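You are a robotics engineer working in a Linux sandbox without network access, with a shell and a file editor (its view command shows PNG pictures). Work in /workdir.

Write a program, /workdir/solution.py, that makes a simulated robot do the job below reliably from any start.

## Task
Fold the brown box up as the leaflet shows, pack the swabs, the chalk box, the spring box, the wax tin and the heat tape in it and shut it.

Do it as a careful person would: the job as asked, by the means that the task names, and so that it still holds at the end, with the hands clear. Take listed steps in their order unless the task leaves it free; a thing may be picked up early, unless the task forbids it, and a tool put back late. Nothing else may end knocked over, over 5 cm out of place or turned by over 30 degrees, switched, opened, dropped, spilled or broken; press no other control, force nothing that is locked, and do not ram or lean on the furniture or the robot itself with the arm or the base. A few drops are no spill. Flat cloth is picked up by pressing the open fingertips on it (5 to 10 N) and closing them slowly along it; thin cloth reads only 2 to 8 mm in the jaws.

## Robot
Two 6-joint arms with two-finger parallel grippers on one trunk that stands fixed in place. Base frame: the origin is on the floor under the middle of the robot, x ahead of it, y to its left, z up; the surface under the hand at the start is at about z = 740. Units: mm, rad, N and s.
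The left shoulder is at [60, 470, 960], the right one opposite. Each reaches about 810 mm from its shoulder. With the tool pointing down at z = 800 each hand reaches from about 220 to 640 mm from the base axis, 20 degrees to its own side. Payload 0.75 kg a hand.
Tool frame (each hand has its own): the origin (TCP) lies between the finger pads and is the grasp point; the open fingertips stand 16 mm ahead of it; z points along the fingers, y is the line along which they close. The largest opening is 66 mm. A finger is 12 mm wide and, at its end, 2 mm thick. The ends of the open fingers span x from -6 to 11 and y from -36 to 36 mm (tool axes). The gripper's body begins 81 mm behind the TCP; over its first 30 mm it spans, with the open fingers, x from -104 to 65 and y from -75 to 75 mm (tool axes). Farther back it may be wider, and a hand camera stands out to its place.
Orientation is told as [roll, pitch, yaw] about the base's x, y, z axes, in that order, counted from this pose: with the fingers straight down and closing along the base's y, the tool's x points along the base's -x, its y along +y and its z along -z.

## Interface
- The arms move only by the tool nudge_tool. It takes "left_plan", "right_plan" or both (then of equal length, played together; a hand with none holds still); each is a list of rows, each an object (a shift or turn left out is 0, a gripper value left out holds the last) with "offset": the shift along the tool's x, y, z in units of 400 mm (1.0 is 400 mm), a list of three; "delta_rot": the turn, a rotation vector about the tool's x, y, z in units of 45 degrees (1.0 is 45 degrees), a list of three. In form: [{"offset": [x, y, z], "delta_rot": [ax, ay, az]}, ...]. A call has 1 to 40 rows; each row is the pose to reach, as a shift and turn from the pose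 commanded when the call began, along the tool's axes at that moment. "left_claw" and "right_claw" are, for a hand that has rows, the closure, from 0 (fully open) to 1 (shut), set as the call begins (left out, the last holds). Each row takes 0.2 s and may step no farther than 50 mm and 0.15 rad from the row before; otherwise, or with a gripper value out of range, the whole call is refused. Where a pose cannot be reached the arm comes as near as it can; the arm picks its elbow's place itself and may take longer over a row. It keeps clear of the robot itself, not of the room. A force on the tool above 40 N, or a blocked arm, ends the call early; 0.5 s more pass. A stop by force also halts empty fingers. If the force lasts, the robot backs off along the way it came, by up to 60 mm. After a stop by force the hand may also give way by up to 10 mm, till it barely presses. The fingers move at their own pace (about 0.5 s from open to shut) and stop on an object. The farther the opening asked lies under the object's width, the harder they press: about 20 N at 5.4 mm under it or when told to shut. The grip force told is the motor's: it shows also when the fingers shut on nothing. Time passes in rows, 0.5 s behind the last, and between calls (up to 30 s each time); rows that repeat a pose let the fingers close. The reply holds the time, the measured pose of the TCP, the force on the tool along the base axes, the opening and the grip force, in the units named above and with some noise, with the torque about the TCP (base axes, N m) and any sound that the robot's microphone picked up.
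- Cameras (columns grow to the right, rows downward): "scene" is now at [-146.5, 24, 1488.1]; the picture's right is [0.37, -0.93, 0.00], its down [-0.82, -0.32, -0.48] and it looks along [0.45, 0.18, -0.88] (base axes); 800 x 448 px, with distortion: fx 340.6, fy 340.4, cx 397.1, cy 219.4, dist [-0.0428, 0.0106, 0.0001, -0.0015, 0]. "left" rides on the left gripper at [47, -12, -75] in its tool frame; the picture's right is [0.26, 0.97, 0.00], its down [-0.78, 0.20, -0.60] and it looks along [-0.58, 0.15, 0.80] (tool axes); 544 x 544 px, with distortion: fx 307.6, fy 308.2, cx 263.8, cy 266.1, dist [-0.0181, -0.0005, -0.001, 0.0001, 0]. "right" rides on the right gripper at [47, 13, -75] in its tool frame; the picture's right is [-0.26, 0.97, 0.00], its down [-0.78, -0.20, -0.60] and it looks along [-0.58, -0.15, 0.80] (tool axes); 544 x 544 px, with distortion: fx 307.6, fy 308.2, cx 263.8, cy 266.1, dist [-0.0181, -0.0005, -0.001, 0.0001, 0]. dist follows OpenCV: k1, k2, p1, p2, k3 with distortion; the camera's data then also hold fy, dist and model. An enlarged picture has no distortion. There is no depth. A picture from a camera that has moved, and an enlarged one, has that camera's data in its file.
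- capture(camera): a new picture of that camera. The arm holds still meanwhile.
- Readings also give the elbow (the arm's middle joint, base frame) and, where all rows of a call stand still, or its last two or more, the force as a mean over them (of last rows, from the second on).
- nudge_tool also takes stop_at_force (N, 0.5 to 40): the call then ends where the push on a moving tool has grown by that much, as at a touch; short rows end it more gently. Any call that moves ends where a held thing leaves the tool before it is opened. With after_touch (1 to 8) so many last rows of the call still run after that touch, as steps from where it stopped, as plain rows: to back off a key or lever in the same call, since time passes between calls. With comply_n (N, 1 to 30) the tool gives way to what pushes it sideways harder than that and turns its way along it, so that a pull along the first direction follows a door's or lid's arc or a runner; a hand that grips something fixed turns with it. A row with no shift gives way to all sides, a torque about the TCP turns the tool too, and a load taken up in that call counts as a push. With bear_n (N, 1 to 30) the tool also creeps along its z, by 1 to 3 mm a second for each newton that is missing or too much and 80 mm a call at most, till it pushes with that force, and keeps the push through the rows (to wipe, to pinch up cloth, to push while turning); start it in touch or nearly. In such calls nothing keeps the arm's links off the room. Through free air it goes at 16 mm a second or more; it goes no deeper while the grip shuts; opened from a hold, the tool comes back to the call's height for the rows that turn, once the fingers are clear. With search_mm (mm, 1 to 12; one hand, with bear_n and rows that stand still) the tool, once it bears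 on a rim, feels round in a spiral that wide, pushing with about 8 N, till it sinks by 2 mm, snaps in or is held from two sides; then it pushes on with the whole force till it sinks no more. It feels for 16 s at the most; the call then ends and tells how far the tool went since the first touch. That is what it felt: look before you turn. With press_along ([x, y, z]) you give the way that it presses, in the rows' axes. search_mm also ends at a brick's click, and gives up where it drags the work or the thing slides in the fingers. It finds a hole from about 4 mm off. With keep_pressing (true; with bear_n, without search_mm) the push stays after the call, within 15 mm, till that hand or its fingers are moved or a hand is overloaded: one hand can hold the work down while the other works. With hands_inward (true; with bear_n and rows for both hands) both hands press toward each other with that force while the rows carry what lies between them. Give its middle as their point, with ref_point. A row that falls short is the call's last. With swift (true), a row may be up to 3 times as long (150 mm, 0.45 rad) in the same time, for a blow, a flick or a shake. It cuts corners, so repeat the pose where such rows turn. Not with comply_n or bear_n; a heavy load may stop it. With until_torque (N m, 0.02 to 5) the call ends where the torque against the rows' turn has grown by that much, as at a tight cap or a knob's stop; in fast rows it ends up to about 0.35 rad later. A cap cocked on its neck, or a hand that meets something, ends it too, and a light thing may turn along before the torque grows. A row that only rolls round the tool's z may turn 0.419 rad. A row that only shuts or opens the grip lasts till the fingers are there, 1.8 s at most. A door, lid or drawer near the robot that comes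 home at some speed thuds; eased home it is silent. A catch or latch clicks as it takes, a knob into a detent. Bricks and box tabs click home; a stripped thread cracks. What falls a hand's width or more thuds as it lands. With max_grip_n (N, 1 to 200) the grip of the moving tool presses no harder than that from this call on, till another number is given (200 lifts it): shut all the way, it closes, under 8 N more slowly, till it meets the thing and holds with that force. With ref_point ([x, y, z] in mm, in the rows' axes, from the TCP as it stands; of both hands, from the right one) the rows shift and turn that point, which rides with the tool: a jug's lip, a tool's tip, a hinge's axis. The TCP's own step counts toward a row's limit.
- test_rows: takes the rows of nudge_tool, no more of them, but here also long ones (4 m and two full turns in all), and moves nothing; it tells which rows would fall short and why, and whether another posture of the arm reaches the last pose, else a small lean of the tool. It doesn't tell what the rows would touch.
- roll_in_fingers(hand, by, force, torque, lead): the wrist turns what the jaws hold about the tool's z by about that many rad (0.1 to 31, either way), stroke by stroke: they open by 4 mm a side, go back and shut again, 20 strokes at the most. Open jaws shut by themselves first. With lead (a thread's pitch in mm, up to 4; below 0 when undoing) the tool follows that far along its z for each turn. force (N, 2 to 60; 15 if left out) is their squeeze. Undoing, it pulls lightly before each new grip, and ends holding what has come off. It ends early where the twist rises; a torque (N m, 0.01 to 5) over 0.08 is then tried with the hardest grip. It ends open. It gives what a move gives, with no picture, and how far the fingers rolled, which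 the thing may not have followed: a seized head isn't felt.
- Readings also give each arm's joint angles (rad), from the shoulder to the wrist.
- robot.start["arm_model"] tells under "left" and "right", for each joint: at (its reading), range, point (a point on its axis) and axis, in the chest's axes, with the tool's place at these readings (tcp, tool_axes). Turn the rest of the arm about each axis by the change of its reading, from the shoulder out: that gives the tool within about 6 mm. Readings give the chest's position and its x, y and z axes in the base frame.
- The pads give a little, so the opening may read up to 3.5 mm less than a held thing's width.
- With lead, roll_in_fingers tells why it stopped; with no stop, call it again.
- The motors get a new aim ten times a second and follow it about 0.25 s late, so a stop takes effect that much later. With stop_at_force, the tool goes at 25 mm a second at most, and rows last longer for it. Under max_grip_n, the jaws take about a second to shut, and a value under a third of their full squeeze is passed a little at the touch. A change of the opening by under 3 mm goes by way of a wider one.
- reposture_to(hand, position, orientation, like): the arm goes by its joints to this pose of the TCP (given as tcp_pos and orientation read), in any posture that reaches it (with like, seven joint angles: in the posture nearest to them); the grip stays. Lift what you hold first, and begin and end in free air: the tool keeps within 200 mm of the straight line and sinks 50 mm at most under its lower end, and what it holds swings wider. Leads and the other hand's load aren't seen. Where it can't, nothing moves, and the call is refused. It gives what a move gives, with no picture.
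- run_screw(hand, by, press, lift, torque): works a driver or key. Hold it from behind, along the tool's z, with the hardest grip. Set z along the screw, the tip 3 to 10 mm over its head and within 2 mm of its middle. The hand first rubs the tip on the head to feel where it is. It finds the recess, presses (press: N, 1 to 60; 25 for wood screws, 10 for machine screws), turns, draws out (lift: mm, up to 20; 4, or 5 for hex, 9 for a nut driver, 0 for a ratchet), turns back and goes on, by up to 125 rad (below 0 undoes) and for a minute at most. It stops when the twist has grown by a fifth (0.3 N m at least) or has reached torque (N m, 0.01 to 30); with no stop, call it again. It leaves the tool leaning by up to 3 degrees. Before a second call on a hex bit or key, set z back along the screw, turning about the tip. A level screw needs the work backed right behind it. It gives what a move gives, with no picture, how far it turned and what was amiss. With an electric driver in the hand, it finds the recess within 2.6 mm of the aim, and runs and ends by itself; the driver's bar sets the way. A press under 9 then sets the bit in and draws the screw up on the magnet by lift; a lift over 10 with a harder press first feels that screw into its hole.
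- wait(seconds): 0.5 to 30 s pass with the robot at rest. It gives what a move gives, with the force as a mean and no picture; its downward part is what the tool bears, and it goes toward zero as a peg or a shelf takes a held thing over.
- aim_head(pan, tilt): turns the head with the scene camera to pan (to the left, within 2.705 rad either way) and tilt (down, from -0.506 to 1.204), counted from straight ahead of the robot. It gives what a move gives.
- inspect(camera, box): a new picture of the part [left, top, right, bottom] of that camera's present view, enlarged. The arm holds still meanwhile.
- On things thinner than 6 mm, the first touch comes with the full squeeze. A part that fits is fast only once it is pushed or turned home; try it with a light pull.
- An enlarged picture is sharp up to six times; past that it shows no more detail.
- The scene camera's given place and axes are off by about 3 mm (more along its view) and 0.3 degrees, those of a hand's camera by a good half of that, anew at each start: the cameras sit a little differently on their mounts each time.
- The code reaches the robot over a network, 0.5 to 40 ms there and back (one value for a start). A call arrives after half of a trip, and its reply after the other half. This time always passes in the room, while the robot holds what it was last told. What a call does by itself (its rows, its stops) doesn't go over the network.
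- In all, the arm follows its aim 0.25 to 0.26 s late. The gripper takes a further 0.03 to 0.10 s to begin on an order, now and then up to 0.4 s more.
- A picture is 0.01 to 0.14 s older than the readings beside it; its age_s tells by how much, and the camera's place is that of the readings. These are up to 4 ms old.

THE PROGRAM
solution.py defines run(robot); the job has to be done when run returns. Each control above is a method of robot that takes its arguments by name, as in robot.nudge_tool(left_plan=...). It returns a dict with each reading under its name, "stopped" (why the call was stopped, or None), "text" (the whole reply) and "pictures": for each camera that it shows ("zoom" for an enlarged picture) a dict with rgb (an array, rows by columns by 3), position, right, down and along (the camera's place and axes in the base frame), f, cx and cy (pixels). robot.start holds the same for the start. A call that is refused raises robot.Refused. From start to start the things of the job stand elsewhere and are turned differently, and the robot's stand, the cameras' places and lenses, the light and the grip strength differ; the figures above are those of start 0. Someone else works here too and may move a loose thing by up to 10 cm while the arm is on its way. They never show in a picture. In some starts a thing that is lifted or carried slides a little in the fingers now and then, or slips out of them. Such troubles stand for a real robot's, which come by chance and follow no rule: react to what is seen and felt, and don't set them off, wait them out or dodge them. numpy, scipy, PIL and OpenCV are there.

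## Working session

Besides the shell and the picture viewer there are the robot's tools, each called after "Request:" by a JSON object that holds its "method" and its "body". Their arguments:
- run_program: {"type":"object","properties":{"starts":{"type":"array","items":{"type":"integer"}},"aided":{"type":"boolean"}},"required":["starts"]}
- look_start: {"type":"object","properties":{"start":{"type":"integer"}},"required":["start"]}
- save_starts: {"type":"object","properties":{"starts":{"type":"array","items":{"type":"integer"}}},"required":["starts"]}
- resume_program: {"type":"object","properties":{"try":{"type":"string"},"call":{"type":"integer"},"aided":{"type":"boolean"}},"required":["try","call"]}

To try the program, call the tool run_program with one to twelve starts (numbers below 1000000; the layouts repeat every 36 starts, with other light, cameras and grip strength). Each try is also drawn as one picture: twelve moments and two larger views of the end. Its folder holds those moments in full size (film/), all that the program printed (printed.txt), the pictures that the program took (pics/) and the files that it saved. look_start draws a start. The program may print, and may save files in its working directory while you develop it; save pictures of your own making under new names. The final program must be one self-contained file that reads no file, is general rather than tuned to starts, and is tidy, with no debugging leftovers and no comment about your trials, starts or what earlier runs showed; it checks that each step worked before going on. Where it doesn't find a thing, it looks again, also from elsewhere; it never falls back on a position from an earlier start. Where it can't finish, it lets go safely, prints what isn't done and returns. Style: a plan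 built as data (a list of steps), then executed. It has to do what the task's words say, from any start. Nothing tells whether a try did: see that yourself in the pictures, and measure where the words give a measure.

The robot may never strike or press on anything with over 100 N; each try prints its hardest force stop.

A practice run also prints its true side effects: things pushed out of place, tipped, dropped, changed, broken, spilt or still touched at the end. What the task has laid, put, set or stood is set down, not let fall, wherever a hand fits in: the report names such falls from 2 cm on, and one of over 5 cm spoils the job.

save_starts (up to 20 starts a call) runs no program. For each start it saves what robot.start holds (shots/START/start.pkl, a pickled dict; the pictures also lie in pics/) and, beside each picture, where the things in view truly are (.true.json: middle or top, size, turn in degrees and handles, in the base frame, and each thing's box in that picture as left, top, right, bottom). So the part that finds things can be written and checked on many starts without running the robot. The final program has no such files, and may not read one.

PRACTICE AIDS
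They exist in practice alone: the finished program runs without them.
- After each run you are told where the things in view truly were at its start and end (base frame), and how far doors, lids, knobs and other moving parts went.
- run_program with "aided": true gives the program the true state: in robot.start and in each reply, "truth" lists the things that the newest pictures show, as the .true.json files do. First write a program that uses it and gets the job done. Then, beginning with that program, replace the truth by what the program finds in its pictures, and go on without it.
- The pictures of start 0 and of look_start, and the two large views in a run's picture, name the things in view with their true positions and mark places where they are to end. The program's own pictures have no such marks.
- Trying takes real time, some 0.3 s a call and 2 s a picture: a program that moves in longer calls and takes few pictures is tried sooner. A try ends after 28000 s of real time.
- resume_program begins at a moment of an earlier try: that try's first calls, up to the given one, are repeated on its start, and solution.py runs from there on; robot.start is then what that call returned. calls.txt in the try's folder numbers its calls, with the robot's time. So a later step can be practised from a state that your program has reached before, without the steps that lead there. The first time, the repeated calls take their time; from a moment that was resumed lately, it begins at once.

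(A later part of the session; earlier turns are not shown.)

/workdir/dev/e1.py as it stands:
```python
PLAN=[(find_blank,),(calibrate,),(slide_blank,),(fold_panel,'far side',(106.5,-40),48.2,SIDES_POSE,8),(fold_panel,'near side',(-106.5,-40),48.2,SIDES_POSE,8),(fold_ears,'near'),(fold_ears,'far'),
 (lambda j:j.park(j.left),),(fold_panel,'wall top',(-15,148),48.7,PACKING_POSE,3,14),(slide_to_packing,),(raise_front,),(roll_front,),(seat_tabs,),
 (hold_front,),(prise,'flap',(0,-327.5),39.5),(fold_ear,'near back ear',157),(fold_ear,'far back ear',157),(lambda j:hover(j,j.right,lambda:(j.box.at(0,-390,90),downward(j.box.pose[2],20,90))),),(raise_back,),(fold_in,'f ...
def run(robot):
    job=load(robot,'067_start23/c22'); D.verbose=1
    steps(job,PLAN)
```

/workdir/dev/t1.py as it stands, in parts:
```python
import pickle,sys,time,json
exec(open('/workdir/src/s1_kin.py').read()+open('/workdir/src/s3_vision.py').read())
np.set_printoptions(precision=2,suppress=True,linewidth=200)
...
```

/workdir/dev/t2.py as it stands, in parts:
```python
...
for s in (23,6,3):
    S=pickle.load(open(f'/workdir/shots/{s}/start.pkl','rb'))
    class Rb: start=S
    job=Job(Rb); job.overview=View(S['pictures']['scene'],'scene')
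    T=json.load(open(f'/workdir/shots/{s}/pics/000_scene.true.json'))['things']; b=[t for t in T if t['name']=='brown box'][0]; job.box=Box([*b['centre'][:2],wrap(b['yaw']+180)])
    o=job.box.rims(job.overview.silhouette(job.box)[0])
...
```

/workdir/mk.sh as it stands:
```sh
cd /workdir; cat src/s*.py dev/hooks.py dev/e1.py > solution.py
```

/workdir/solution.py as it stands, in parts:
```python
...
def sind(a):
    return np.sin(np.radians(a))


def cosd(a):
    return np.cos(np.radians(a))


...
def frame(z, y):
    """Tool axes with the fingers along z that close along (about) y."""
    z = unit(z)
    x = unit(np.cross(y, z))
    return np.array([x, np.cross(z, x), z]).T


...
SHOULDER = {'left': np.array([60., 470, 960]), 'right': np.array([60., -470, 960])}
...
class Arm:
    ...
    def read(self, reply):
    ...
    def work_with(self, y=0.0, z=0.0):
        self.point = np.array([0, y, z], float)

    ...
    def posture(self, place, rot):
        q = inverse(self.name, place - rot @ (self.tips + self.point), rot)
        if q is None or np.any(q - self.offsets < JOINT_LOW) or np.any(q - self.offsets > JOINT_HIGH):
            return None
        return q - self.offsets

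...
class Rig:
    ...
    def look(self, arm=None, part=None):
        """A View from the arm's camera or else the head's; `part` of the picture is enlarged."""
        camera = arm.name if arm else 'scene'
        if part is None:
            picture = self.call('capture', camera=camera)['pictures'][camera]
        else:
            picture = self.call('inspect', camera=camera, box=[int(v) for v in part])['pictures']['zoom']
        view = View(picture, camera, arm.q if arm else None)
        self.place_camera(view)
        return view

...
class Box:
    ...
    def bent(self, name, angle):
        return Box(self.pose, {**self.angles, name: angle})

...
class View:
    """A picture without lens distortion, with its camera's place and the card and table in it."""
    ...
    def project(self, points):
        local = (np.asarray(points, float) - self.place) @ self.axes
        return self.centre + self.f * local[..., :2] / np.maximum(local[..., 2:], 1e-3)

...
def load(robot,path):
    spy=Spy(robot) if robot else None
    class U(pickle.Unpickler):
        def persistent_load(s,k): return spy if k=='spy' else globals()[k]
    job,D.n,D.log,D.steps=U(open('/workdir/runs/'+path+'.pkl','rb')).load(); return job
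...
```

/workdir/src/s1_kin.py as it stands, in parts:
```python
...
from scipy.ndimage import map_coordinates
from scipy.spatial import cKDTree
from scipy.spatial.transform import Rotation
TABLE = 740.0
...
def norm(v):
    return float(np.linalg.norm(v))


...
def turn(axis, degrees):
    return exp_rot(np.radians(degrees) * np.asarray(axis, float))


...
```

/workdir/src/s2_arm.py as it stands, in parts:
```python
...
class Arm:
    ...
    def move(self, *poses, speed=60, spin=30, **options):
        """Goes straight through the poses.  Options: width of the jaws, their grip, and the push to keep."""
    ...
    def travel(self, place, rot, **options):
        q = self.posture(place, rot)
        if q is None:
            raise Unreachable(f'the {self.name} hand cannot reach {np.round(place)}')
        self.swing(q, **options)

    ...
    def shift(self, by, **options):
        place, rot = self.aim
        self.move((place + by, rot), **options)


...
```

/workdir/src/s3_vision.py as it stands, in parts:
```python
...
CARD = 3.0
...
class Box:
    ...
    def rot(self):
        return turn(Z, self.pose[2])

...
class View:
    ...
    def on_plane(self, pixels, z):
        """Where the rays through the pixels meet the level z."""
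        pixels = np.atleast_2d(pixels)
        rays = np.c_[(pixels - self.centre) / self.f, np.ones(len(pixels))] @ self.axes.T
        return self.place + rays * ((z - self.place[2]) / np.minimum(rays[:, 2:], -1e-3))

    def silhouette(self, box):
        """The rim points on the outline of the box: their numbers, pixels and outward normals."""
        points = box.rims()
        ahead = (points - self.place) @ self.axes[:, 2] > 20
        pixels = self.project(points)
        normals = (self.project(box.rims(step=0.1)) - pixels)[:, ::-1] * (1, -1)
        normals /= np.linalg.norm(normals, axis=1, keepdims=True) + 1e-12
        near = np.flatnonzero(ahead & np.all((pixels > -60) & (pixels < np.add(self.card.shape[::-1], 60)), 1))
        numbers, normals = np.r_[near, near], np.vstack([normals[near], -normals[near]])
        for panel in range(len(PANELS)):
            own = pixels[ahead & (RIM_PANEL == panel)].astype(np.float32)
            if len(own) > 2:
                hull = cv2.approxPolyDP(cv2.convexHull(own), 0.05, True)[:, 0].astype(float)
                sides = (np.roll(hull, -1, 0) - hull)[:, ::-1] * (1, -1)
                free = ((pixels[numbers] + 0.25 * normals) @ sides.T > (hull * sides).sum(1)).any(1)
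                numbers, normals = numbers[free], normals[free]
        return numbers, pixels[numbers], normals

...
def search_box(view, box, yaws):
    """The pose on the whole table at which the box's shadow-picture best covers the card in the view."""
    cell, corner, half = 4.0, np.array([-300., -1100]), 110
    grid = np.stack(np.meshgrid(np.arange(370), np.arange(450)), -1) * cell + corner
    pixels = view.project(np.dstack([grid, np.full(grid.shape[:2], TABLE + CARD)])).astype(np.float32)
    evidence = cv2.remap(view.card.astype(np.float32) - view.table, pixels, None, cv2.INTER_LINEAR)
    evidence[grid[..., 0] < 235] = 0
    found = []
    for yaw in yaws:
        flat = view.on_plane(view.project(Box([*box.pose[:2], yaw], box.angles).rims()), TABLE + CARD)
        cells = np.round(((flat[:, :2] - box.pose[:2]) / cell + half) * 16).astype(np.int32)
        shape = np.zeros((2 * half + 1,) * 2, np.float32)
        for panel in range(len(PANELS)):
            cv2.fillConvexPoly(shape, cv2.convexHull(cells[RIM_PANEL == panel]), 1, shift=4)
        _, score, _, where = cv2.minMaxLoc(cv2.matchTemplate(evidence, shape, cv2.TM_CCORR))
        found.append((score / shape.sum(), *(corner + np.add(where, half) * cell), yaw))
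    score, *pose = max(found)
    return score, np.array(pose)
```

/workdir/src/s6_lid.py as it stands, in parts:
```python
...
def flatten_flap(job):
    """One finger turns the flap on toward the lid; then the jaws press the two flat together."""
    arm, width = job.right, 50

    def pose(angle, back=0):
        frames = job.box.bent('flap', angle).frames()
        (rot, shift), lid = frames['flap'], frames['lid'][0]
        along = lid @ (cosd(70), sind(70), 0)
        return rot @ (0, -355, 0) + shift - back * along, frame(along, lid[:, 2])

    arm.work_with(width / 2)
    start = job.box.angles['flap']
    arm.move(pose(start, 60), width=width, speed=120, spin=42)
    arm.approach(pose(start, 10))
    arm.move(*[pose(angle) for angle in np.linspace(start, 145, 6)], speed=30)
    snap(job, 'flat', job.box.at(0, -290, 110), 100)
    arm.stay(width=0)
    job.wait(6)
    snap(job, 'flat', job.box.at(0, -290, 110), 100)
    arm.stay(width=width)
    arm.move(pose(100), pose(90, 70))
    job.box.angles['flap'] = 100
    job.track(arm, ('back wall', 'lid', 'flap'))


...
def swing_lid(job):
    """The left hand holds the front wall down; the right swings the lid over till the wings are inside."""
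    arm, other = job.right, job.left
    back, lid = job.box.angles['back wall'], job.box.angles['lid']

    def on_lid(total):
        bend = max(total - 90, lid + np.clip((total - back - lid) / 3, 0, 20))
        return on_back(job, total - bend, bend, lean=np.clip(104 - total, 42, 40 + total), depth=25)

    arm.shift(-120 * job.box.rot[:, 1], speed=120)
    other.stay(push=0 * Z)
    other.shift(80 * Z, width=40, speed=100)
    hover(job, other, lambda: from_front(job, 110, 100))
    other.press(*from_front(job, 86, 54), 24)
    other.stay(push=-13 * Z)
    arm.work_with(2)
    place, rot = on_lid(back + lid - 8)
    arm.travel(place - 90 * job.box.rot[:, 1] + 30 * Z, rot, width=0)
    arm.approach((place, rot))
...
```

```bash
cd /workdir && cat > /tmp/a.py <<'E'
import sys; sys.path.insert(0,'/workdir')
exec(open('/workdir/solution.py').read())
job=load(None,'067_start23/c22'); arm=job.right
np.set_printoptions(precision=2)
print(arm.goal, arm.aim, job.box.pose,{k:round(v) for k,v in job.box.angles.items()})
arm.work_with(25)
for pointing in (40,50,60,70,80,90):
  for sg in (1,-1):
    def pose(angle, back=0):
        frames = job.box.bent('flap', angle).frames()
        (rot, shift), lid = frames['flap'], frames['lid'][0]
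        along = lid @ (cosd(pointing), sind(pointing), 0)
        return rot @ (0, -355, 0) + shift - back * along, frame(along, sg*lid[:, 2])
    arm.work_with(25*sg)
    print(pointing,sg,arm.posture(*pose(78,60)),arm.posture(*pose(145)))
E
python3 /tmp/a.py
```

```text
[ 0.58 -0.25  2.38  2.29 -0.69 -2.06] (array([ 396.85, -367.24,  943.33]), array([[-0.75, -0.08,  0.66],
       [-0.22,  0.97, -0.13],
       [-0.62, -0.25, -0.74]])) [393.97 -89.73   4.88] {'floor': 0, 'front wall': 90, 'wall top': 82, 'inner wall': 98, 'back wall': 28, 'lid': -2, 'flap': 79, 'near side': 89, 'near front ear': 88, 'near back ear': 88, 'near tab': 0, 'near wing': 84, 'far side': 89, 'far front ear': 88, 'far back ear': 88, 'far tab': 0, 'far wing': 83}
40 1 [-0.6   0.35  2.66  1.82  1.23 -1.75] [-0.25  0.54  2.58 -0.93 -1.31  1.27]
40 -1 [-0.59  0.35  2.69  1.84  1.23  1.36] [-0.23  0.55  2.6  -0.91 -1.33 -1.89]
50 1 [-0.61  0.33  2.51  1.57  1.2  -1.51] [-0.3   0.5   2.48 -1.22 -1.21  1.47]
50 -1 [-0.61  0.32  2.53  1.58  1.2   1.61] [-0.29  0.5   2.5  -1.2  -1.22 -1.7 ]
60 1 [-0.59  0.35  2.34  1.36  1.23 -1.3 ] [-0.32  0.5   2.36  1.66  1.12 -1.46]
60 -1 [-0.59  0.34  2.37  1.36  1.23  1.82] [-0.32  0.49  2.38  1.67  1.12  1.66]
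70 1 [-0.55  0.41  2.16  1.19  1.31 -1.13] [-0.32  0.52  2.22  1.43  1.16 -1.27]
70 -1 [-0.55  0.4   2.19  1.19  1.31  1.99] [-0.32  0.51  2.25  1.44  1.16  1.85]
80 1 [-0.5   0.48  1.98  1.05  1.42 -0.99] [-0.3   0.57  2.07  1.24  1.24 -1.11]
80 -1 [-0.51  0.47  2.01  1.05  1.42  2.13] [-0.31  0.55  2.1   1.24  1.24  2.02]
90 1 [-0.44  0.57  1.79  0.94  1.55 -0.88] [-0.27  0.63  1.92  1.08  1.35 -0.98]
90 -1 [-0.45  0.56  1.82  0.94  1.54  2.24] [-0.28  0.61  1.95  1.08  1.35  2.15]
```

```bash
cd /workdir && python3 - <<'E'
s=open('src/s6_lid.py').read()
s=s.replace("    arm.move(pose(start, 60), width=width, speed=120, spin=42)\n","    arm.shift(-100 * job.box.rot[:, 1], speed=120)\n    arm.travel(*pose(start, 70), width=width)\n")
s=s.replace("    arm.shift(-120 * job.box.rot[:, 1], speed=120)\n    other.stay","    other.stay")
open('src/s6_lid.py','w').write(s)
E
sh mk.sh; python3 dev/dry.py 23 v 2>&1 | grep -E "FAILED|dry|DRY|Error"
```

```text
dry ok 80 s 4 views
```

Request:
{"method": "resume_program", "body": {"try": "067_start23", "call": 437, "aided": true}}

```text
start 23: the program ran to its end; ended at 775 s after 38 calls; force stops 0; side effects: none; picture: runs/070_start23/film.png
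truly, at the start (base frame, mm): brown box middle [437.0, -215.0, 741.0], turned -172.0 degrees; swabs middle [480.0, 182.0, 750.0], turned 115.0 degrees; brown box inside top [438.0, -217.0, 743.0], turned -172.0 degrees; chalk box middle [384.0, 276.0, 749.0], turned -116.0 degrees; spring box middle [562.0, 44.0, 750.0], turned -142.0 degrees; wax tin middle [440.0, 73.0, 750.0], turned 112.0 degrees; heat tape middle [288.0, 33.0, 749.0], turned 78.0 degrees; brown box right front ear middle [290.0, -113.0, 741.0], turned to -0.0 degrees (shut 90.0, open 0.0); brown box front wall middle [420.0, -96.0, 741.0], turned to -0.0 degrees (shut 90.0, open 0.0); brown box wall top middle [416.0, -69.0, 741.0], turned to -0.0 degrees (shut 90.0, open 0.0); brown box right side middle [308.0, -234.0, 741.0], turned to 0.0 degrees (shut 90.0, open 0.0); brown box inner wall middle [412.0, -42.0, 741.0], turned to 0.0 degrees (shut 90.0, open 0.0); brown box left front ear middle [549.0, -75.0, 741.0], turned to -0.0 degrees (shut 90.0, open 0.0); brown box right back ear middle [326.0, -353.0, 741.0], turned to 0.0 degrees (shut 90.0, open 0.0); brown box back wall middle [455.0, -335.0, 741.0], turned to -0.0 degrees (shut 90.0, open 0.0); brown box left side middle [567.0, -196.0, 741.0], turned to 0.0 degrees (shut 90.0, open 0.0)
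truly, at the end (base frame, mm): brown box middle [395.0, -92.0, 741.0], turned -174.0 degrees; swabs middle [480.0, 182.0, 750.0], turned 115.0 degrees; brown box inside top [395.0, -94.0, 743.0], turned -174.0 degrees; chalk box middle [384.0, 276.0, 749.0], turned -116.0 degrees; spring box middle [562.0, 44.0, 750.0], turned -142.0 degrees; wax tin middle [434.0, 130.0, 750.0], turned 122.0 degrees; heat tape middle [268.0, 105.0, 749.0], turned 112.0 degrees; brown box lid middle [395.0, -97.0, 786.0], turned to 91.9 degrees (shut 90.0, open 0.0); brown box wall top middle [385.0, 1.0, 790.0], turned to 84.1 degrees (shut 90.0, open 0.0); brown box front wall middle [385.0, 4.0, 766.0], turned to 89.4 degrees (shut 90.0, open 0.0); brown box inner wall middle [386.0, -3.0, 767.0], turned to 95.0 degrees (shut 90.0, open 0.0); brown box lid flap middle [387.0, -11.0, 763.0], turned to 102.1 degrees (shut 90.0, open 0.0); brown box left lid wing middle [497.0, -84.0, 767.0], turned to 87.8 degrees (shut 90.0, open 0.0); brown box right front ear middle [308.0, -7.0, 766.0], turned to 89.6 degrees (shut 90.0, open 0.0); brown box left side middle [501.0, -81.0, 766.0], turned to 89.4 degrees (shut 90.0, open 0.0); brown box right lid wing middle [293.0, -104.0, 767.0], turned to 87.8 degrees (shut 90.0, open 0.0)
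truly, parts that move: brown box right front ear turns from 90 (shut) to 0 (open) degrees: -0 at the start, -0 to 89.6 on the way, 89.6 at the end; brown box front wall turns from 90 (shut) to 0 (open) degrees: -0 at the start, -0 to 89.7 on the way, 89.4 at the end; brown box wall top turns from 90 (shut) to 0 (open) degrees: -0 at the start, -0 to 84.1 on the way, 84.1 at the end; brown box right side turns from 90 (shut) to 0 (open) degrees: 0 at the start, 0 to 89 on the way, 89 at the end; brown box inner wall turns from 90 (shut) to 0 (open) degrees: 0 at the start, 0 to 100.4 on the way, 95 at the end; brown box left front ear turns from 90 (shut) to 0 (open) degrees: -0 at the start, -0 to 89.7 on the way, 89.6 at the end; brown box right back ear turns from 90 (shut) to 0 (open) degrees: 0 at the start, 0 to 88.6 on the way, 88.6 at the end; brown box back wall turns from 90 (shut) to 0 (open) degrees: -0 at the start, -0 to 26.4 on the way, 26.4 at the end
] B398,-88,741,5 t0 nS=89 fS=89 FW=90 BW=26 WT=80 IW=100 nB=89 fB=86 flap=78
439 715 flatten_flap+13 r e [-0.3 -0.4  0.8] z158.5 w 49.9 F [-6  5  3] B398,-88,741,5 t0 nW=83
440 717 flatten_flap+14 r e [-0.5 -0.6 -0.4] z133.1 w 49.9 F [ 1 -1  4] B398,-88,741,5 t0 fW=82
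441 720 flatten_flap+15 r e [ 1.5 -6.3  0.7] z109.1 w 49.9 F [ 2 -4  5] B398,-88,741,5 t0 flap=131
443 721 flatten_flap+17 r e [ 2.2 -6.8  0.5] z108.9 w 4.3 F [-1 -4  7] B398,-88,741,5 t0 lid=2 flap=172
446 729 flatten_flap+20 r e [-1.4  0.2 -1.3] z107.2 w 50.3 F [ 1 -1  1] B398,-88,741,5 t0 lid=-2 flap=103
447 731 flatten_flap+21 r e [-0.4 -0.4  1. ] z157.2 w 50.3 F [-1  2 -6] B398,-88,741,5 t0 
449 731 track [394.3 -87.6   4.9] bw=23(1) l=-3(1) f=106(2) [273  23] [167   7] | B398,-88,741,5 t0 nF=90 fF=90
CHECKPOINT c23 449 731 B398,-88,741,5 t0 nS=89 fS=89 FW=90 WT=80 IW=100 nF=90 fF=90 lid=-2 flap=102
450 733 swing_lid+9 l e [ 1.4 -2.7  0.3] z3.0 w 8.2 F [ 1  0 11] B398,-89,741,5 t0 
451 735 swing_lid+10 l e [-0.4 -1.4  2.3] z85.0 w 40.2 F [ 2 -3 -7] B400,-99,741,5 t0 
452 739 hover+3 l e [-0.2  0.2  0.7] z100.7 w 65.9 F [ 9 -9 -6] B400,-99,741,5 t0 
454 739 track [ 394.6 -102.3    5.1]  [345  29] [112   1] | B400,-99,741,5 t0 
455 741 swing_lid+12 l e [-1.3  0.9  0. ] z58.0 w 65.9 F [-6  7  5] B400,-99,741,5 t0 
456 742 swing_lid+12 l e [-0.2 -0.3 -0.6] z57.4 w 65.9 F [-7  6  5] B400,-99,741,5 t0 
457 744 swing_lid+12 l e [-0.4 -0.4  1. ] z54.0 w 65.9 F [ 2 -2 23] B400,-98,741,5 t0 WT=82 IW=97
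458 745 swing_lid+13 l e [-0.2  0.1 -0.2] z53.9 w 65.9 F [-5  4 12] B400,-98,741,5 t0 WT=84 IW=95
459 746 swing_lid+16 r e [-0.3  0.9  0.9] z56.8 w 0.0 F [-10   6   3] B400,-98,741,5 t0 
460 749 swing_lid+17 r e [ 0.3 -1.  -0.4] z25.6 w 0.0 F [ 3 -1  4] B400,-98,741,5 t0 
461 754 swing_lid+18 r e [1.4 1.  3.2] z135.8 w 0.0 F [-8 -7  4] B400,-98,741,5 t0 lid=55 nW=87 fW=87
462 757 swing_lid+19 l e [ 0.7 -0.5  0.2] z100.2 w 65.9 F [ 8 -9 -7] B398,-89,741,6 t0 lid=54
463 759 swing_lid+20 r e [1.4 2.1 3. ] z95.5 w 0.0 F [-7 -6  4] B398,-89,741,6 t0 lid=72
465 761 swing_lid+22 r e [1.5 2.4 3.1] z80.4 w 0.0 F [-9 -7  4] B398,-89,741,6 t0 lid=79
467 763 swing_lid+24 r e [1.5 2.6 3.7] z54.9 w 0.0 F [-7 -6  6] B398,-89,741,6 t0 lid=89
468 764 swing_lid+25 r e [ 0.8  1.7 -2.6] z48.6 w 0.0 F [-2 -3  9] B397,-90,741,6 t0 lid=92
472 770 swing_lid+29 r e [-1.  -1.  -1.6] z100.8 w 0.0 F [10  8 -7] B395,-92,741,6 t0 
CHECKPOINT c24 475 775 B395,-92,741,6 t0 fS=89 FW=89 WT=84 IW=95 nF=90 fF=90 lid=92 flap=102 fW=88
```

View /workdir/runs/070_start23/snaps0.jpg

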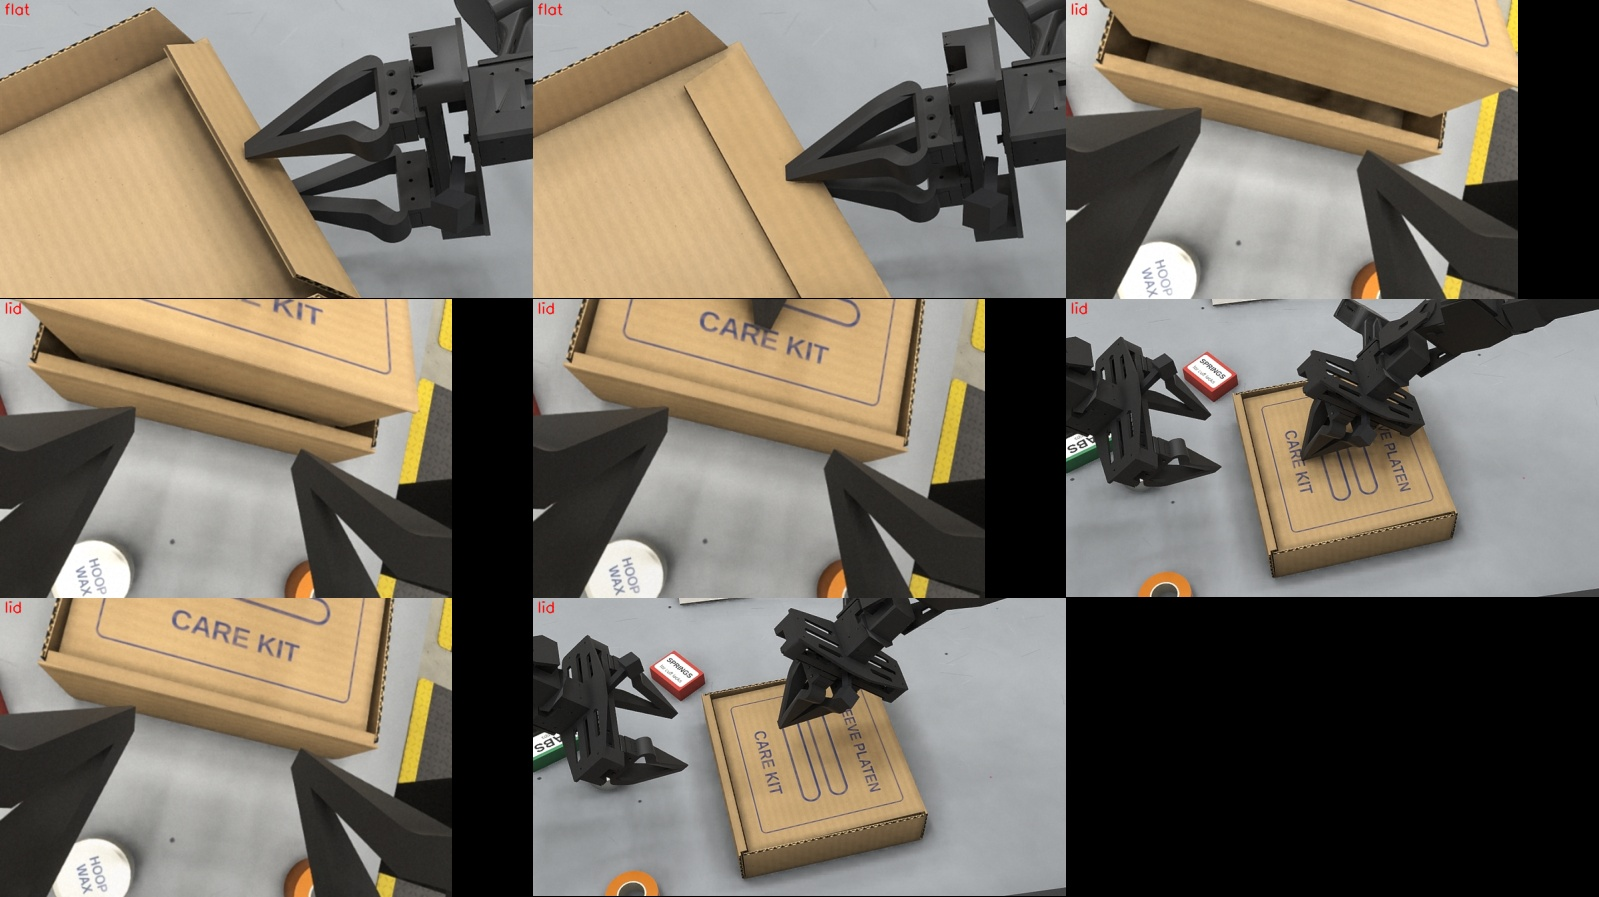

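```bash
cd /workdir && cat dev/vis0.py | head -50; cat > /tmp/a.py <<'E'
import sys; sys.path.insert(0,'/workdir')
exec(open('/workdir/solution.py').read())
import json
tiles=[]
for s in range(36):
    S=pickle.load(open(f'/workdir/shots/{s}/start.pkl','rb')); T=json.load(open(f'/workdir/shots/{s}/pics/000_scene.true.json'))['things']
    v=View(S['pictures']['scene'],'scene')
    c=3.5
    gy,gx=np.meshgrid(np.arange(500,-420,-c),np.arange(800,170,-c))
    px=v.project(np.dstack([gx,gy,np.full(gx.shape,740.)])).astype(np.float32)
    im=np.ascontiguousarray(cv2.remap(v.rgb,px,None,cv2.INTER_LINEAR).clip(0,255).astype(np.uint8))
    P=lambda x,y:(int((500-y)/c),int((800-x)/c))
    cv2.rectangle(im,P(259,-579),P(569,-59),(255,0,0));cv2.rectangle(im,P(310,-59),P(518,-12),(255,0,0));cv2.rectangle(im,P(262,-440),P(478,122),(0,0,255))
    for sh in SHOULDER.values():
        for r in (598,700): cv2.circle(im,P(*sh[:2]),int(r/c),(255,255,0))
    cv2.putText(im,str(s),(2,12),0,.45,(255,0,0),1); tiles.append(im)
cv2.imwrite('/tmp/lay.png',np.vstack([np.hstack(tiles[i:i+6]) for i in range(0,36,6)])[...,::-1])
E
python3 /tmp/a.py
```

```text
from base0 import *
from scipy.optimize import least_squares
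from scipy.ndimage import map_coordinates
PIV={'right side':((-130.7,0),(-106.5,0)),'left side':((130.7,0),(106.5,0)),'front wall':((0,120.7),(0,96.6)),'back wall':((0,-120.8),(0,-96.6)),'wall top':((0,148.1),(0,144.6)),'inner wall':((0,174.9),(0,151.4)),
 'right front ear':((-130.6,122.5),(-131.3,93.2)),'left front ear':((130.6,122.5),(131.3,93.2)),'right back ear':((-130.6,-120.1),(-131.3,-93.2)),'lid':((0,-236.5),(0,-144.8))}
def true_box(things):
    A=[];B=[]
    for t in things:
        n=t['name'][10:]
        if t['name']=='brown box': A.append((0,0));B.append(t['centre'][:2])
        elif n in PIV: A+=PIV[n];B+=[t['centre'][:2],t['pivot'][:2]]
    A=np.array(A);B=np.array(B);a=A-A.mean(0);b=B-B.mean(0)
    th=np.arctan2((a[:,0]*b[:,1]-a[:,1]*b[:,0]).sum(),(a*b).sum()); R=Rz(np.degrees(th))
    return np.r_[B.mean(0)-R[:2,:2]@A.mean(0),740],R
def rays(c,uv):
    K=np.array([[c['f'],0,c['cx']],[0,c.get('fy',c['f']),c['cy']],[0,0,1]])
    p=cv2.undistortPoints(np.asarray(uv,np.float64).reshape(-1,1,2),K,np.array(c.get('dist',np.zeros(5)),float)).reshape(-1,2)
    return np.c_[p,np.ones(len(p))]
SS=4
def _sdf():
    m=np.zeros((500*SS,760*SS),np.uint8)
    f=lambda P:np.round(np.c_[(P[:,1]+460)*SS,(P[:,0]+250)*SS]*16).astype(np.int32)
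    cv2.fillPoly(m,[f(OUT)],1,shift=4)
    for s in(1,-1): cv2.fillPoly(m,[f(np.array([(40.7*s,87),(77.3*s,87),(77.3*s,91.7),(40.7*s,91.7)]))],0,shift=4)
    return cv2.GaussianBlur((cv2.distanceTransform(1-m,cv2.DIST_L2,0)-cv2.distanceTransform(m,cv2.DIST_L2,0)+m-0.5)/SS,(0,0),1)
SDF=_sdf()
def sdf(P): return map_coordinates(SDF,[(P[:,0]+250)*SS,(P[:,1]+460)*SS],order=1,mode='nearest')
def card_edges(c):
    im=cv2.GaussianBlur(c['rgb'].astype(np.float32),(0,0),0.8)
    k=im[...,0]-im[...,2]; v=im.mean(-1)
    ch=k/(v+10)
    card=ch>0.25
    lo=np.median(k[(~card)&(v>80)]) if ((~card)&(v>80)).any() else 0
    kk=cv2.GaussianBlur(k*card,(0,0),10)/(cv2.GaussianBlur(card.astype(np.float32),(0,0),10)+1e-4)
    m=(k>(np.maximum(kk,30)+lo)/2).astype(np.uint8)
    n,lab,st,_=cv2.connectedComponentsWithStats(cv2.morphologyEx(((ch>0.3)&(ch<0.8)&(v>65)).astype(np.uint8),cv2.MORPH_OPEN,np.ones((3,3))))
    near=cv2.dilate((lab==1+np.argmax(st[1:,4])).astype(np.uint8),np.ones((7,7)))
    dark=cv2.morphologyEx((v<65).astype(np.uint8),cv2.MORPH_OPEN,np.ones((7,7)))
    dark=cv2.dilate(dark,np.ones((17,17)))|(1-near)
    e=np.vstack([np.argwhere(m[1:]!=m[:-1])+[.5,0],np.argwhere(m[:,1:]!=m[:,:-1])+[0,.5]])
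    e=e[dark[e[:,0].astype(int),e[:,1].astype(int)]==0]
    return e[:,::-1]
```

View /tmp/lay.png

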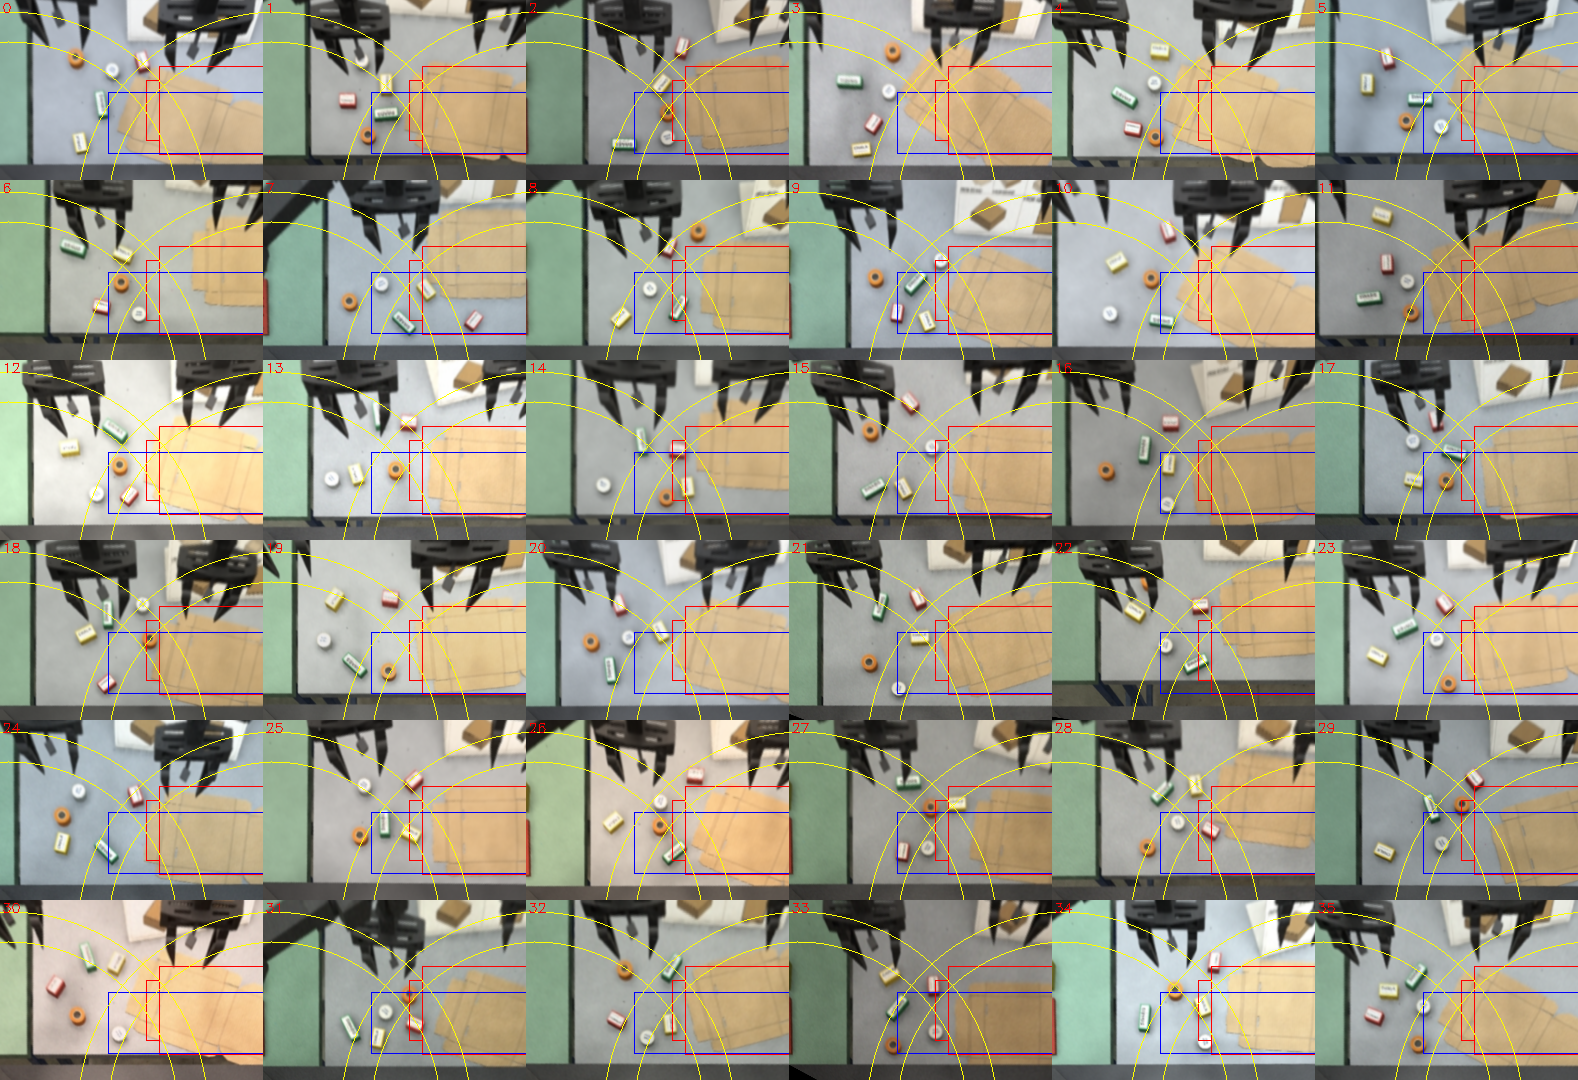

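```bash
cd /workdir && cat > /tmp/a.py <<'E'
import sys; sys.path.insert(0,'/workdir')
exec(open('/workdir/solution.py').read())
import json
names=['swabs','chalk box','spring box','wax tin','heat tape']
rows={n:[] for n in names}
for s in range(36):
    S=pickle.load(open(f'/workdir/shots/{s}/start.pkl','rb')); T=json.load(open(f'/workdir/shots/{s}/pics/000_scene.true.json'))['things']
    if s==0: print([t for t in T if t['name'] in names][3:], {k:v for k,v in S['pictures']['scene'].items() if k!='rgb'})
    for cam in('left','right'):
        v=View(S['pictures'][cam],cam)
        for t in T:
            if t['name'] in names:
                u,w=v.project(t['centre'])
                if 50<u<494 and 50<w<494:
                    im=np.ascontiguousarray(S['pictures'][cam]['rgb'][int(w)-50:int(w)+50,int(u)-50:int(u)+50]); cv2.putText(im,str(s),(2,12),0,.4,(255,0,0),1); rows[t['name']].append(im)
R=[]
for n in names:
    L=rows[n]; print(n,len(L)); L=(L+[L[0]*0]*32)
    R.append(np.hstack(L[:15]))
    if n=='wax tin': R.append(np.hstack(L[15:30]))
cv2.imwrite('/tmp/it.png',np.vstack(R)[...,::-1])
E
python3 /tmp/a.py
```

```text
[{'name': 'wax tin', 'centre': [535.0, 100.0, 750.0], 'size': [50.0, 50.0, 20.0], 'yaw': 59.0, 'tilt': 0, 'foot_top_z': [740.0, 760.0], 'box': [450, 130, 468, 148]}, {'name': 'heat tape', 'centre': [580.0, 225.0, 749.0], 'size': [52.0, 52.0, 19.0], 'yaw': -55.0, 'tilt': 0, 'foot_top_z': [740.0, 759.0], 'box': [414, 107, 432, 125]}] {'position': array([-146.5,   24. , 1488.1]), 'right': array([ 0.4, -0.9,  0. ]), 'down': array([-0.8, -0.3, -0.5]), 'along': array([ 0.4,  0.2, -0.9]), 'f': 340.6, 'cx': 397.1, 'cy': 219.4, 'fy': 340.4, 'dist': array([-0.,  0.,  0., -0.,  0.]), 'model': 'radial', 'age_s': 0.031}
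swabs 38
chalk box 44
spring box 52
wax tin 38
heat tape 37
```

View /tmp/it.png

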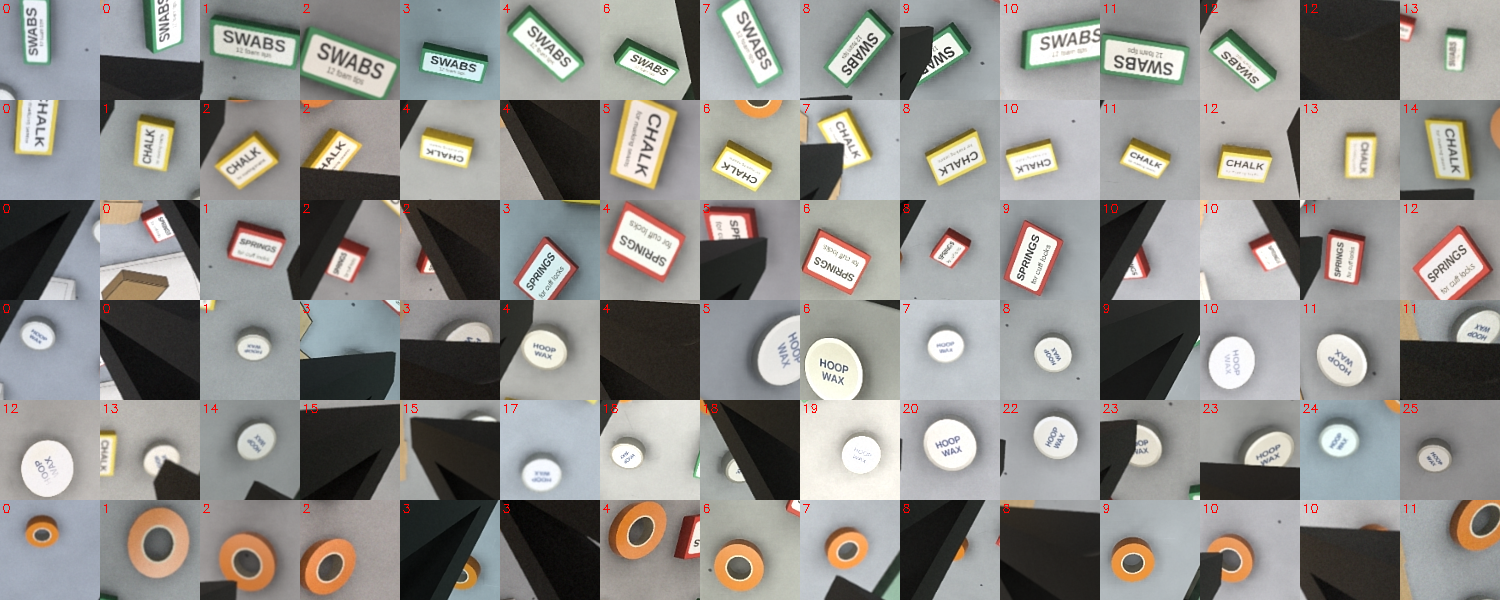

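```bash
cd /workdir && cat > /tmp/a.py <<'E'
import sys; sys.path.insert(0,'/workdir')
exec(open('/workdir/solution.py').read())
import json
np.set_printoptions(precision=2)
out=[]
for s in range(36):
    S=pickle.load(open(f'/workdir/shots/{s}/start.pkl','rb')); T=json.load(open(f'/workdir/shots/{s}/pics/000_scene.true.json'))['things']
    for cam in('scene','left','right'):
        v=View(S['pictures'][cam],cam)
        P=np.array([(x,y,740) for x in range(300,600,10) for y in range(60,230,10)]); p=v.project(P).astype(int)
        p=p[(p>5).all(1)&(p<np.array(v.card.shape[::-1])-5).all(1)]
        c=v.rgb[p[:,1],p[:,0]]; ok=c.mean(1)>80
        if ok.sum()<30: continue
        L=np.log(np.median(c[ok],0)+8)
        out.append((s,'slr'.index(cam[0]),L[0]-L[2],L[1]-(L[0]+L[2])/2,np.median(c[ok]),np.median(v.warm[p[ok,1],p[ok,0]]),np.median(v.green[p[ok,1],p[ok,0]]),np.median(v.light[p[ok,1],p[ok,0]]),v.level))
out=np.array(out); print(out.min(0),out.max(0),out.std(0))
for k in (5,6): print(out[np.argsort(-abs(out[:,k]))[:4]])
print(out[np.argsort(out[:,8])[:3]])
E
python3 /tmp/a.py; ls runs | grep -v start23; ls runs/059_start23/pics | head; python3 -c "
import cv2,glob
for f in sorted(glob.glob('/workdir/runs/043_start23/pics/*zoom.png')): print(cv2.imread(f).shape)"
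```

```text
[  0.     0.    -0.14  -0.03 127.46  -0.11  -0.01   0.67   0.11] [ 35.     2.     0.14   0.04 253.76   0.02   0.01   1.12   0.3 ] [10.32  0.76  0.06  0.01 21.98  0.04  0.    0.08  0.03]
[[ 24.     2.    -0.08   0.02 150.92  -0.11  -0.     0.78   0.18]
 [ 33.     2.     0.     0.03 146.99  -0.11  -0.     0.67   0.19]
 [  5.     2.    -0.07  -0.   150.28  -0.1   -0.01   0.97   0.18]
 [ 20.     2.    -0.1    0.   155.21  -0.1   -0.01   0.9    0.18]]
[[ 30.     2.     0.03  -0.   185.76  -0.08  -0.01   0.85   0.19]
 [ 35.     2.     0.03   0.01 154.6   -0.09  -0.01   0.75   0.19]
 [  4.     2.     0.1    0.   154.07  -0.03  -0.01   0.87   0.21]
 [ 14.     2.     0.02   0.01 175.08  -0.1   -0.01   0.91   0.18]]
[[ 26.     0.     0.13   0.   198.87  -0.    -0.     1.01   0.11]
 [ 19.     1.     0.05   0.01 236.52  -0.01   0.     0.99   0.15]
 [ 27.     1.     0.02   0.01 253.76   0.01   0.01   1.     0.17]]
003_start2
004_start2
005_start2
006_start13
006_start2
007_start2
043_start3
043_start31
043_start6
191_zoom.json
191_zoom.png
192_left.json
192_left.png
197_zoom.json
197_zoom.png
198_right.json
198_right.png
207_zoom.json
207_zoom.png
(448, 800, 3)
(448, 800, 3)
```

```bash
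cd /workdir && cat > src/s7_things.py <<'E'


# ---------------------------------------------------------------- finding the things

COMPASS = np.array([(cosd(a), sind(a)) for a in range(0, 360, 10)])


class Thing:
    """A thing to pack.  Boxes are known by their hue, round things by their rims; `pose` is x, y, yaw."""

    def __init__(self, name, size, hue=None, hole=None):
        self.name, self.hue, self.hole, self.pose = name, hue, hole, None
        self.length, self.width, self.height = size
        self.round = hue is None

    def outline(self, pose=None, z=0.0):
        x, y, yaw = self.pose if pose is None else pose
        ring = COMPASS if self.round else np.clip(1.6 * COMPASS, -1, 1)
        return np.c_[ring * (self.length, self.width) / 2, np.full(len(ring), z)] @ turn(Z, yaw).T + (x, y, TABLE)

    def seen_in(self, view, area):
        """The pose in which the view shows the thing inside the polygon `area`, or None."""
        low, high = area.min(0) - 50, area.max(0) + 50
        cells = np.stack(np.meshgrid(np.arange(low[0], high[0]), np.arange(low[1], high[1])), -1)
        layers = view.from_above(np.dstack([view.warm, view.green, view.light]), cells, TABLE + self.height)
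        allowed = cv2.fillConvexPoly(np.zeros(cells.shape[:2], np.uint8), (area - low).astype(np.int32), 1) > 0
        find = self._by_rim if self.round else self._by_hue
        return find(view, cells, allowed, *layers.transpose(2, 0, 1))

    def _by_hue(self, view, cells, allowed, warm, green, light):
        along = warm * cosd(self.hue) + green * sind(self.hue)
        across = green * cosd(self.hue) - warm * sind(self.hue)
        coloured = (along > 0.3) & (np.abs(across) < along * min(0.5, abs(self.hue - 9) / 100)) & (light > 0.25)
        count, blobs = cv2.connectedComponents(cv2.dilate(coloured.astype(np.uint8), np.ones((7, 7))))
        found = []
        for points in (cells[coloured & (blobs == k)] for k in range(1, count)):
            if not 150 < len(points) < 4000:
                continue
            middle, sides, angle = cv2.minAreaRect(points.astype(np.float32))
            seen = np.sort(points @ COMPASS.T, axis=0)[-3]

            def errors(values):
                corners = np.vstack([self.outline(values[:3], z) for z in (0, self.height)])
                shadow = view.on_plane(view.project(corners), TABLE + self.height)[:, :2]
                return np.r_[(shadow @ COMPASS.T).max(0) + values[3] - seen, 2 * values[3]]

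            for yaw in (angle, angle + 90):
                fit = least_squares(errors, [*middle, yaw, 0], loss='soft_l1', max_nfev=25)
                if map_coordinates(allowed, (fit.x[:2] - cells[0, 0])[::-1, None], order=0)[0]:
                    found.append((fit.cost, *fit.x[:3]))
        self.score = min(found)[0] if found else -1
        return np.array(min(found)[1:]) if found and min(found)[0] < 30 else None

    def _by_rim(self, view, cells, allowed, warm, green, light):
        def around(layer, radius):
            layer = cv2.GaussianBlur(layer, (0, 0), 1.2)
            return np.array([np.roll(layer, -np.round(radius * way).astype(int), (1, 0)) for way in COMPASS[::2]])

        if self.hole:
            red = light * np.exp(warm / 2)
            step = np.sort(around(red, self.hole / 2 + 3) - around(red, self.hole / 2 - 3), axis=0)
            allowed = allowed & (np.sort(around(warm, (self.hole + self.width) / 4), axis=0)[2] > 0.35)
        else:
            step = np.sort(around(light, self.width / 2 - 3) - around(light, self.width / 2 + 2), axis=0)
            allowed = allowed & (np.sort(around(np.hypot(warm, green), self.width / 2 - 3), axis=0)[-2] < 0.25)
        score = step[1:10].mean(0) * allowed
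        self.score = score.max()
        return np.r_[cells[score > 0.9 * score.max()].mean(0), 0] if score.max() > 0.08 else None


def things_to_pack():
    return [Thing('swabs', (85, 34, 20), hue=120), Thing('chalk box', (62, 40, 18), hue=24),
            Thing('spring box', (55, 40, 20), hue=-24), Thing('wax tin', (50, 50, 20)),
            Thing('heat tape', (52, 52, 19), hole=24)]
E
python3 - <<'E'
s=open('src/s3_vision.py').read()
s=s.replace('''    def silhouette(self, box):''','''    def from_above(self, layers, cells, z):
        """Layers of the picture at the places `cells` (rows by columns by x, y) on the level z."""
        pixels = self.project(np.dstack([cells, np.full(cells.shape[:2], z)]))
        return cv2.remap(layers.astype(np.float32), np.clip(pixels, -9, 9999).astype(np.float32), None, cv2.INTER_LINEAR)

    def silhouette(self, box):''')
s=s.replace('''    pixels = view.project(np.dstack([grid, np.full(grid.shape[:2], TABLE + CARD)])).astype(np.float32)
    evidence = cv2.remap(view.card.astype(np.float32) - view.table, pixels, None, cv2.INTER_LINEAR)
''','''    evidence = view.from_above(1.0 * view.card - view.table, grid, TABLE + CARD)
''')
open('src/s3_vision.py','w').write(s)
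s=open('src/s1_kin.py').read()
s=s.replace("from scipy.spatial import cKDTree","from scipy.optimize import least_squares\nfrom scipy.spatial import cKDTree")
open('src/s1_kin.py','w').write(s)
E
sh mk.sh; cat > dev/t3.py <<'E'
import sys,time; sys.path.insert(0,'/workdir')
exec(open('/workdir/solution.py').read())
import json
np.set_printoptions(precision=2)
res={t.name:[] for t in things_to_pack()}; tiles=[]; t0=time.time()
for s in range(36):
    S=pickle.load(open(f'/workdir/shots/{s}/start.pkl','rb')); T={t['name']:t for t in json.load(open(f'/workdir/shots/{s}/pics/000_scene.true.json'))['things']}
    for cam in('left','right'):
        v=View(S['pictures'][cam],cam)
        for th in things_to_pack():
            if th.name not in T: continue
            t=T[th.name]; p=v.project(np.vstack([th.outline([*t['centre'][:2],t['yaw']],z) for z in(-3,23)])).astype(int)
            vis=(p>5).all() and (p<538).all() and (cv2.erode((v.rgb.max(-1)<60).astype(np.uint8),np.ones((3,3)))[p[:,1],p[:,0]]).sum()==0
            pose=th.seen_in(v,np.array([(250,-300),(700,-300),(700,340),(250,340)]))
            d=999 if pose is None else norm(pose[:2]-t['centre'][:2])
            res[th.name].append((s,vis,d,th.score))
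            if vis and d>50 or 50<d<999:
                u,w=np.clip(v.project(t['centre'] if pose is None else [*pose[:2],760]),50,494).astype(int)
                im=np.ascontiguousarray(v.rgb[w-50:w+50,u-50:u+50].astype(np.uint8)); cv2.putText(im,'%d %s %.2f %d'%(s,th.name[:2],th.score,d),(2,12),0,.3,(255,0,0),1); tiles.append(im)
for n,r in res.items():
    r=np.array(r); g=r[(r[:,1]>0)&(r[:,2]<50)]
    print(n,'vis',r[:,1].sum(),'found',len(g),'score',np.percentile(g[:,3],[0,10,50,90,100]),'false',((r[:,2]>50)&(r[:,2]<999)).sum(),'none',np.sort(r[(r[:,2]>998)&(r[:,3]>0),3])[[0,1,2,-3,-2,-1]])
print(time.time()-t0)
tiles+=[tiles[0]*0]*(-len(tiles)%12); cv2.imwrite('/tmp/it.png',np.vstack([np.hstack(tiles[i:i+12]) for i in range(0,len(tiles),12)])[...,::-1])
E
python3 dev/t3.py
```

```text
swabs vis 28.0 found 14 score [ 6.98  8.27 12.   14.06 16.53] false 0 none [ 30.28  33.43  67.01 153.06 163.94 186.03]
chalk box vis 28.0 found 26 score [ 3.6   4.69  7.58 18.72 23.73] false 0 none [ 74.88  80.82  81.85 123.39 126.36 171.53]
spring box vis 21.0 found 18 score [ 3.78  4.81  7.6  11.57 13.33] false 0 none [ 39.75  43.    71.31 136.52 142.92 159.72]
wax tin vis 26.0 found 26 score [0.12 0.18 0.33 0.47 0.52] false 5 none [0.   0.01 0.02 0.05 0.06 0.07]
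heat tape vis 28.0 found 27 score [0.39 0.66 0.74 0.8  0.85] false 0 none [0.01 0.01 0.01 0.03 0.03 0.03]
36.00124382972717
```

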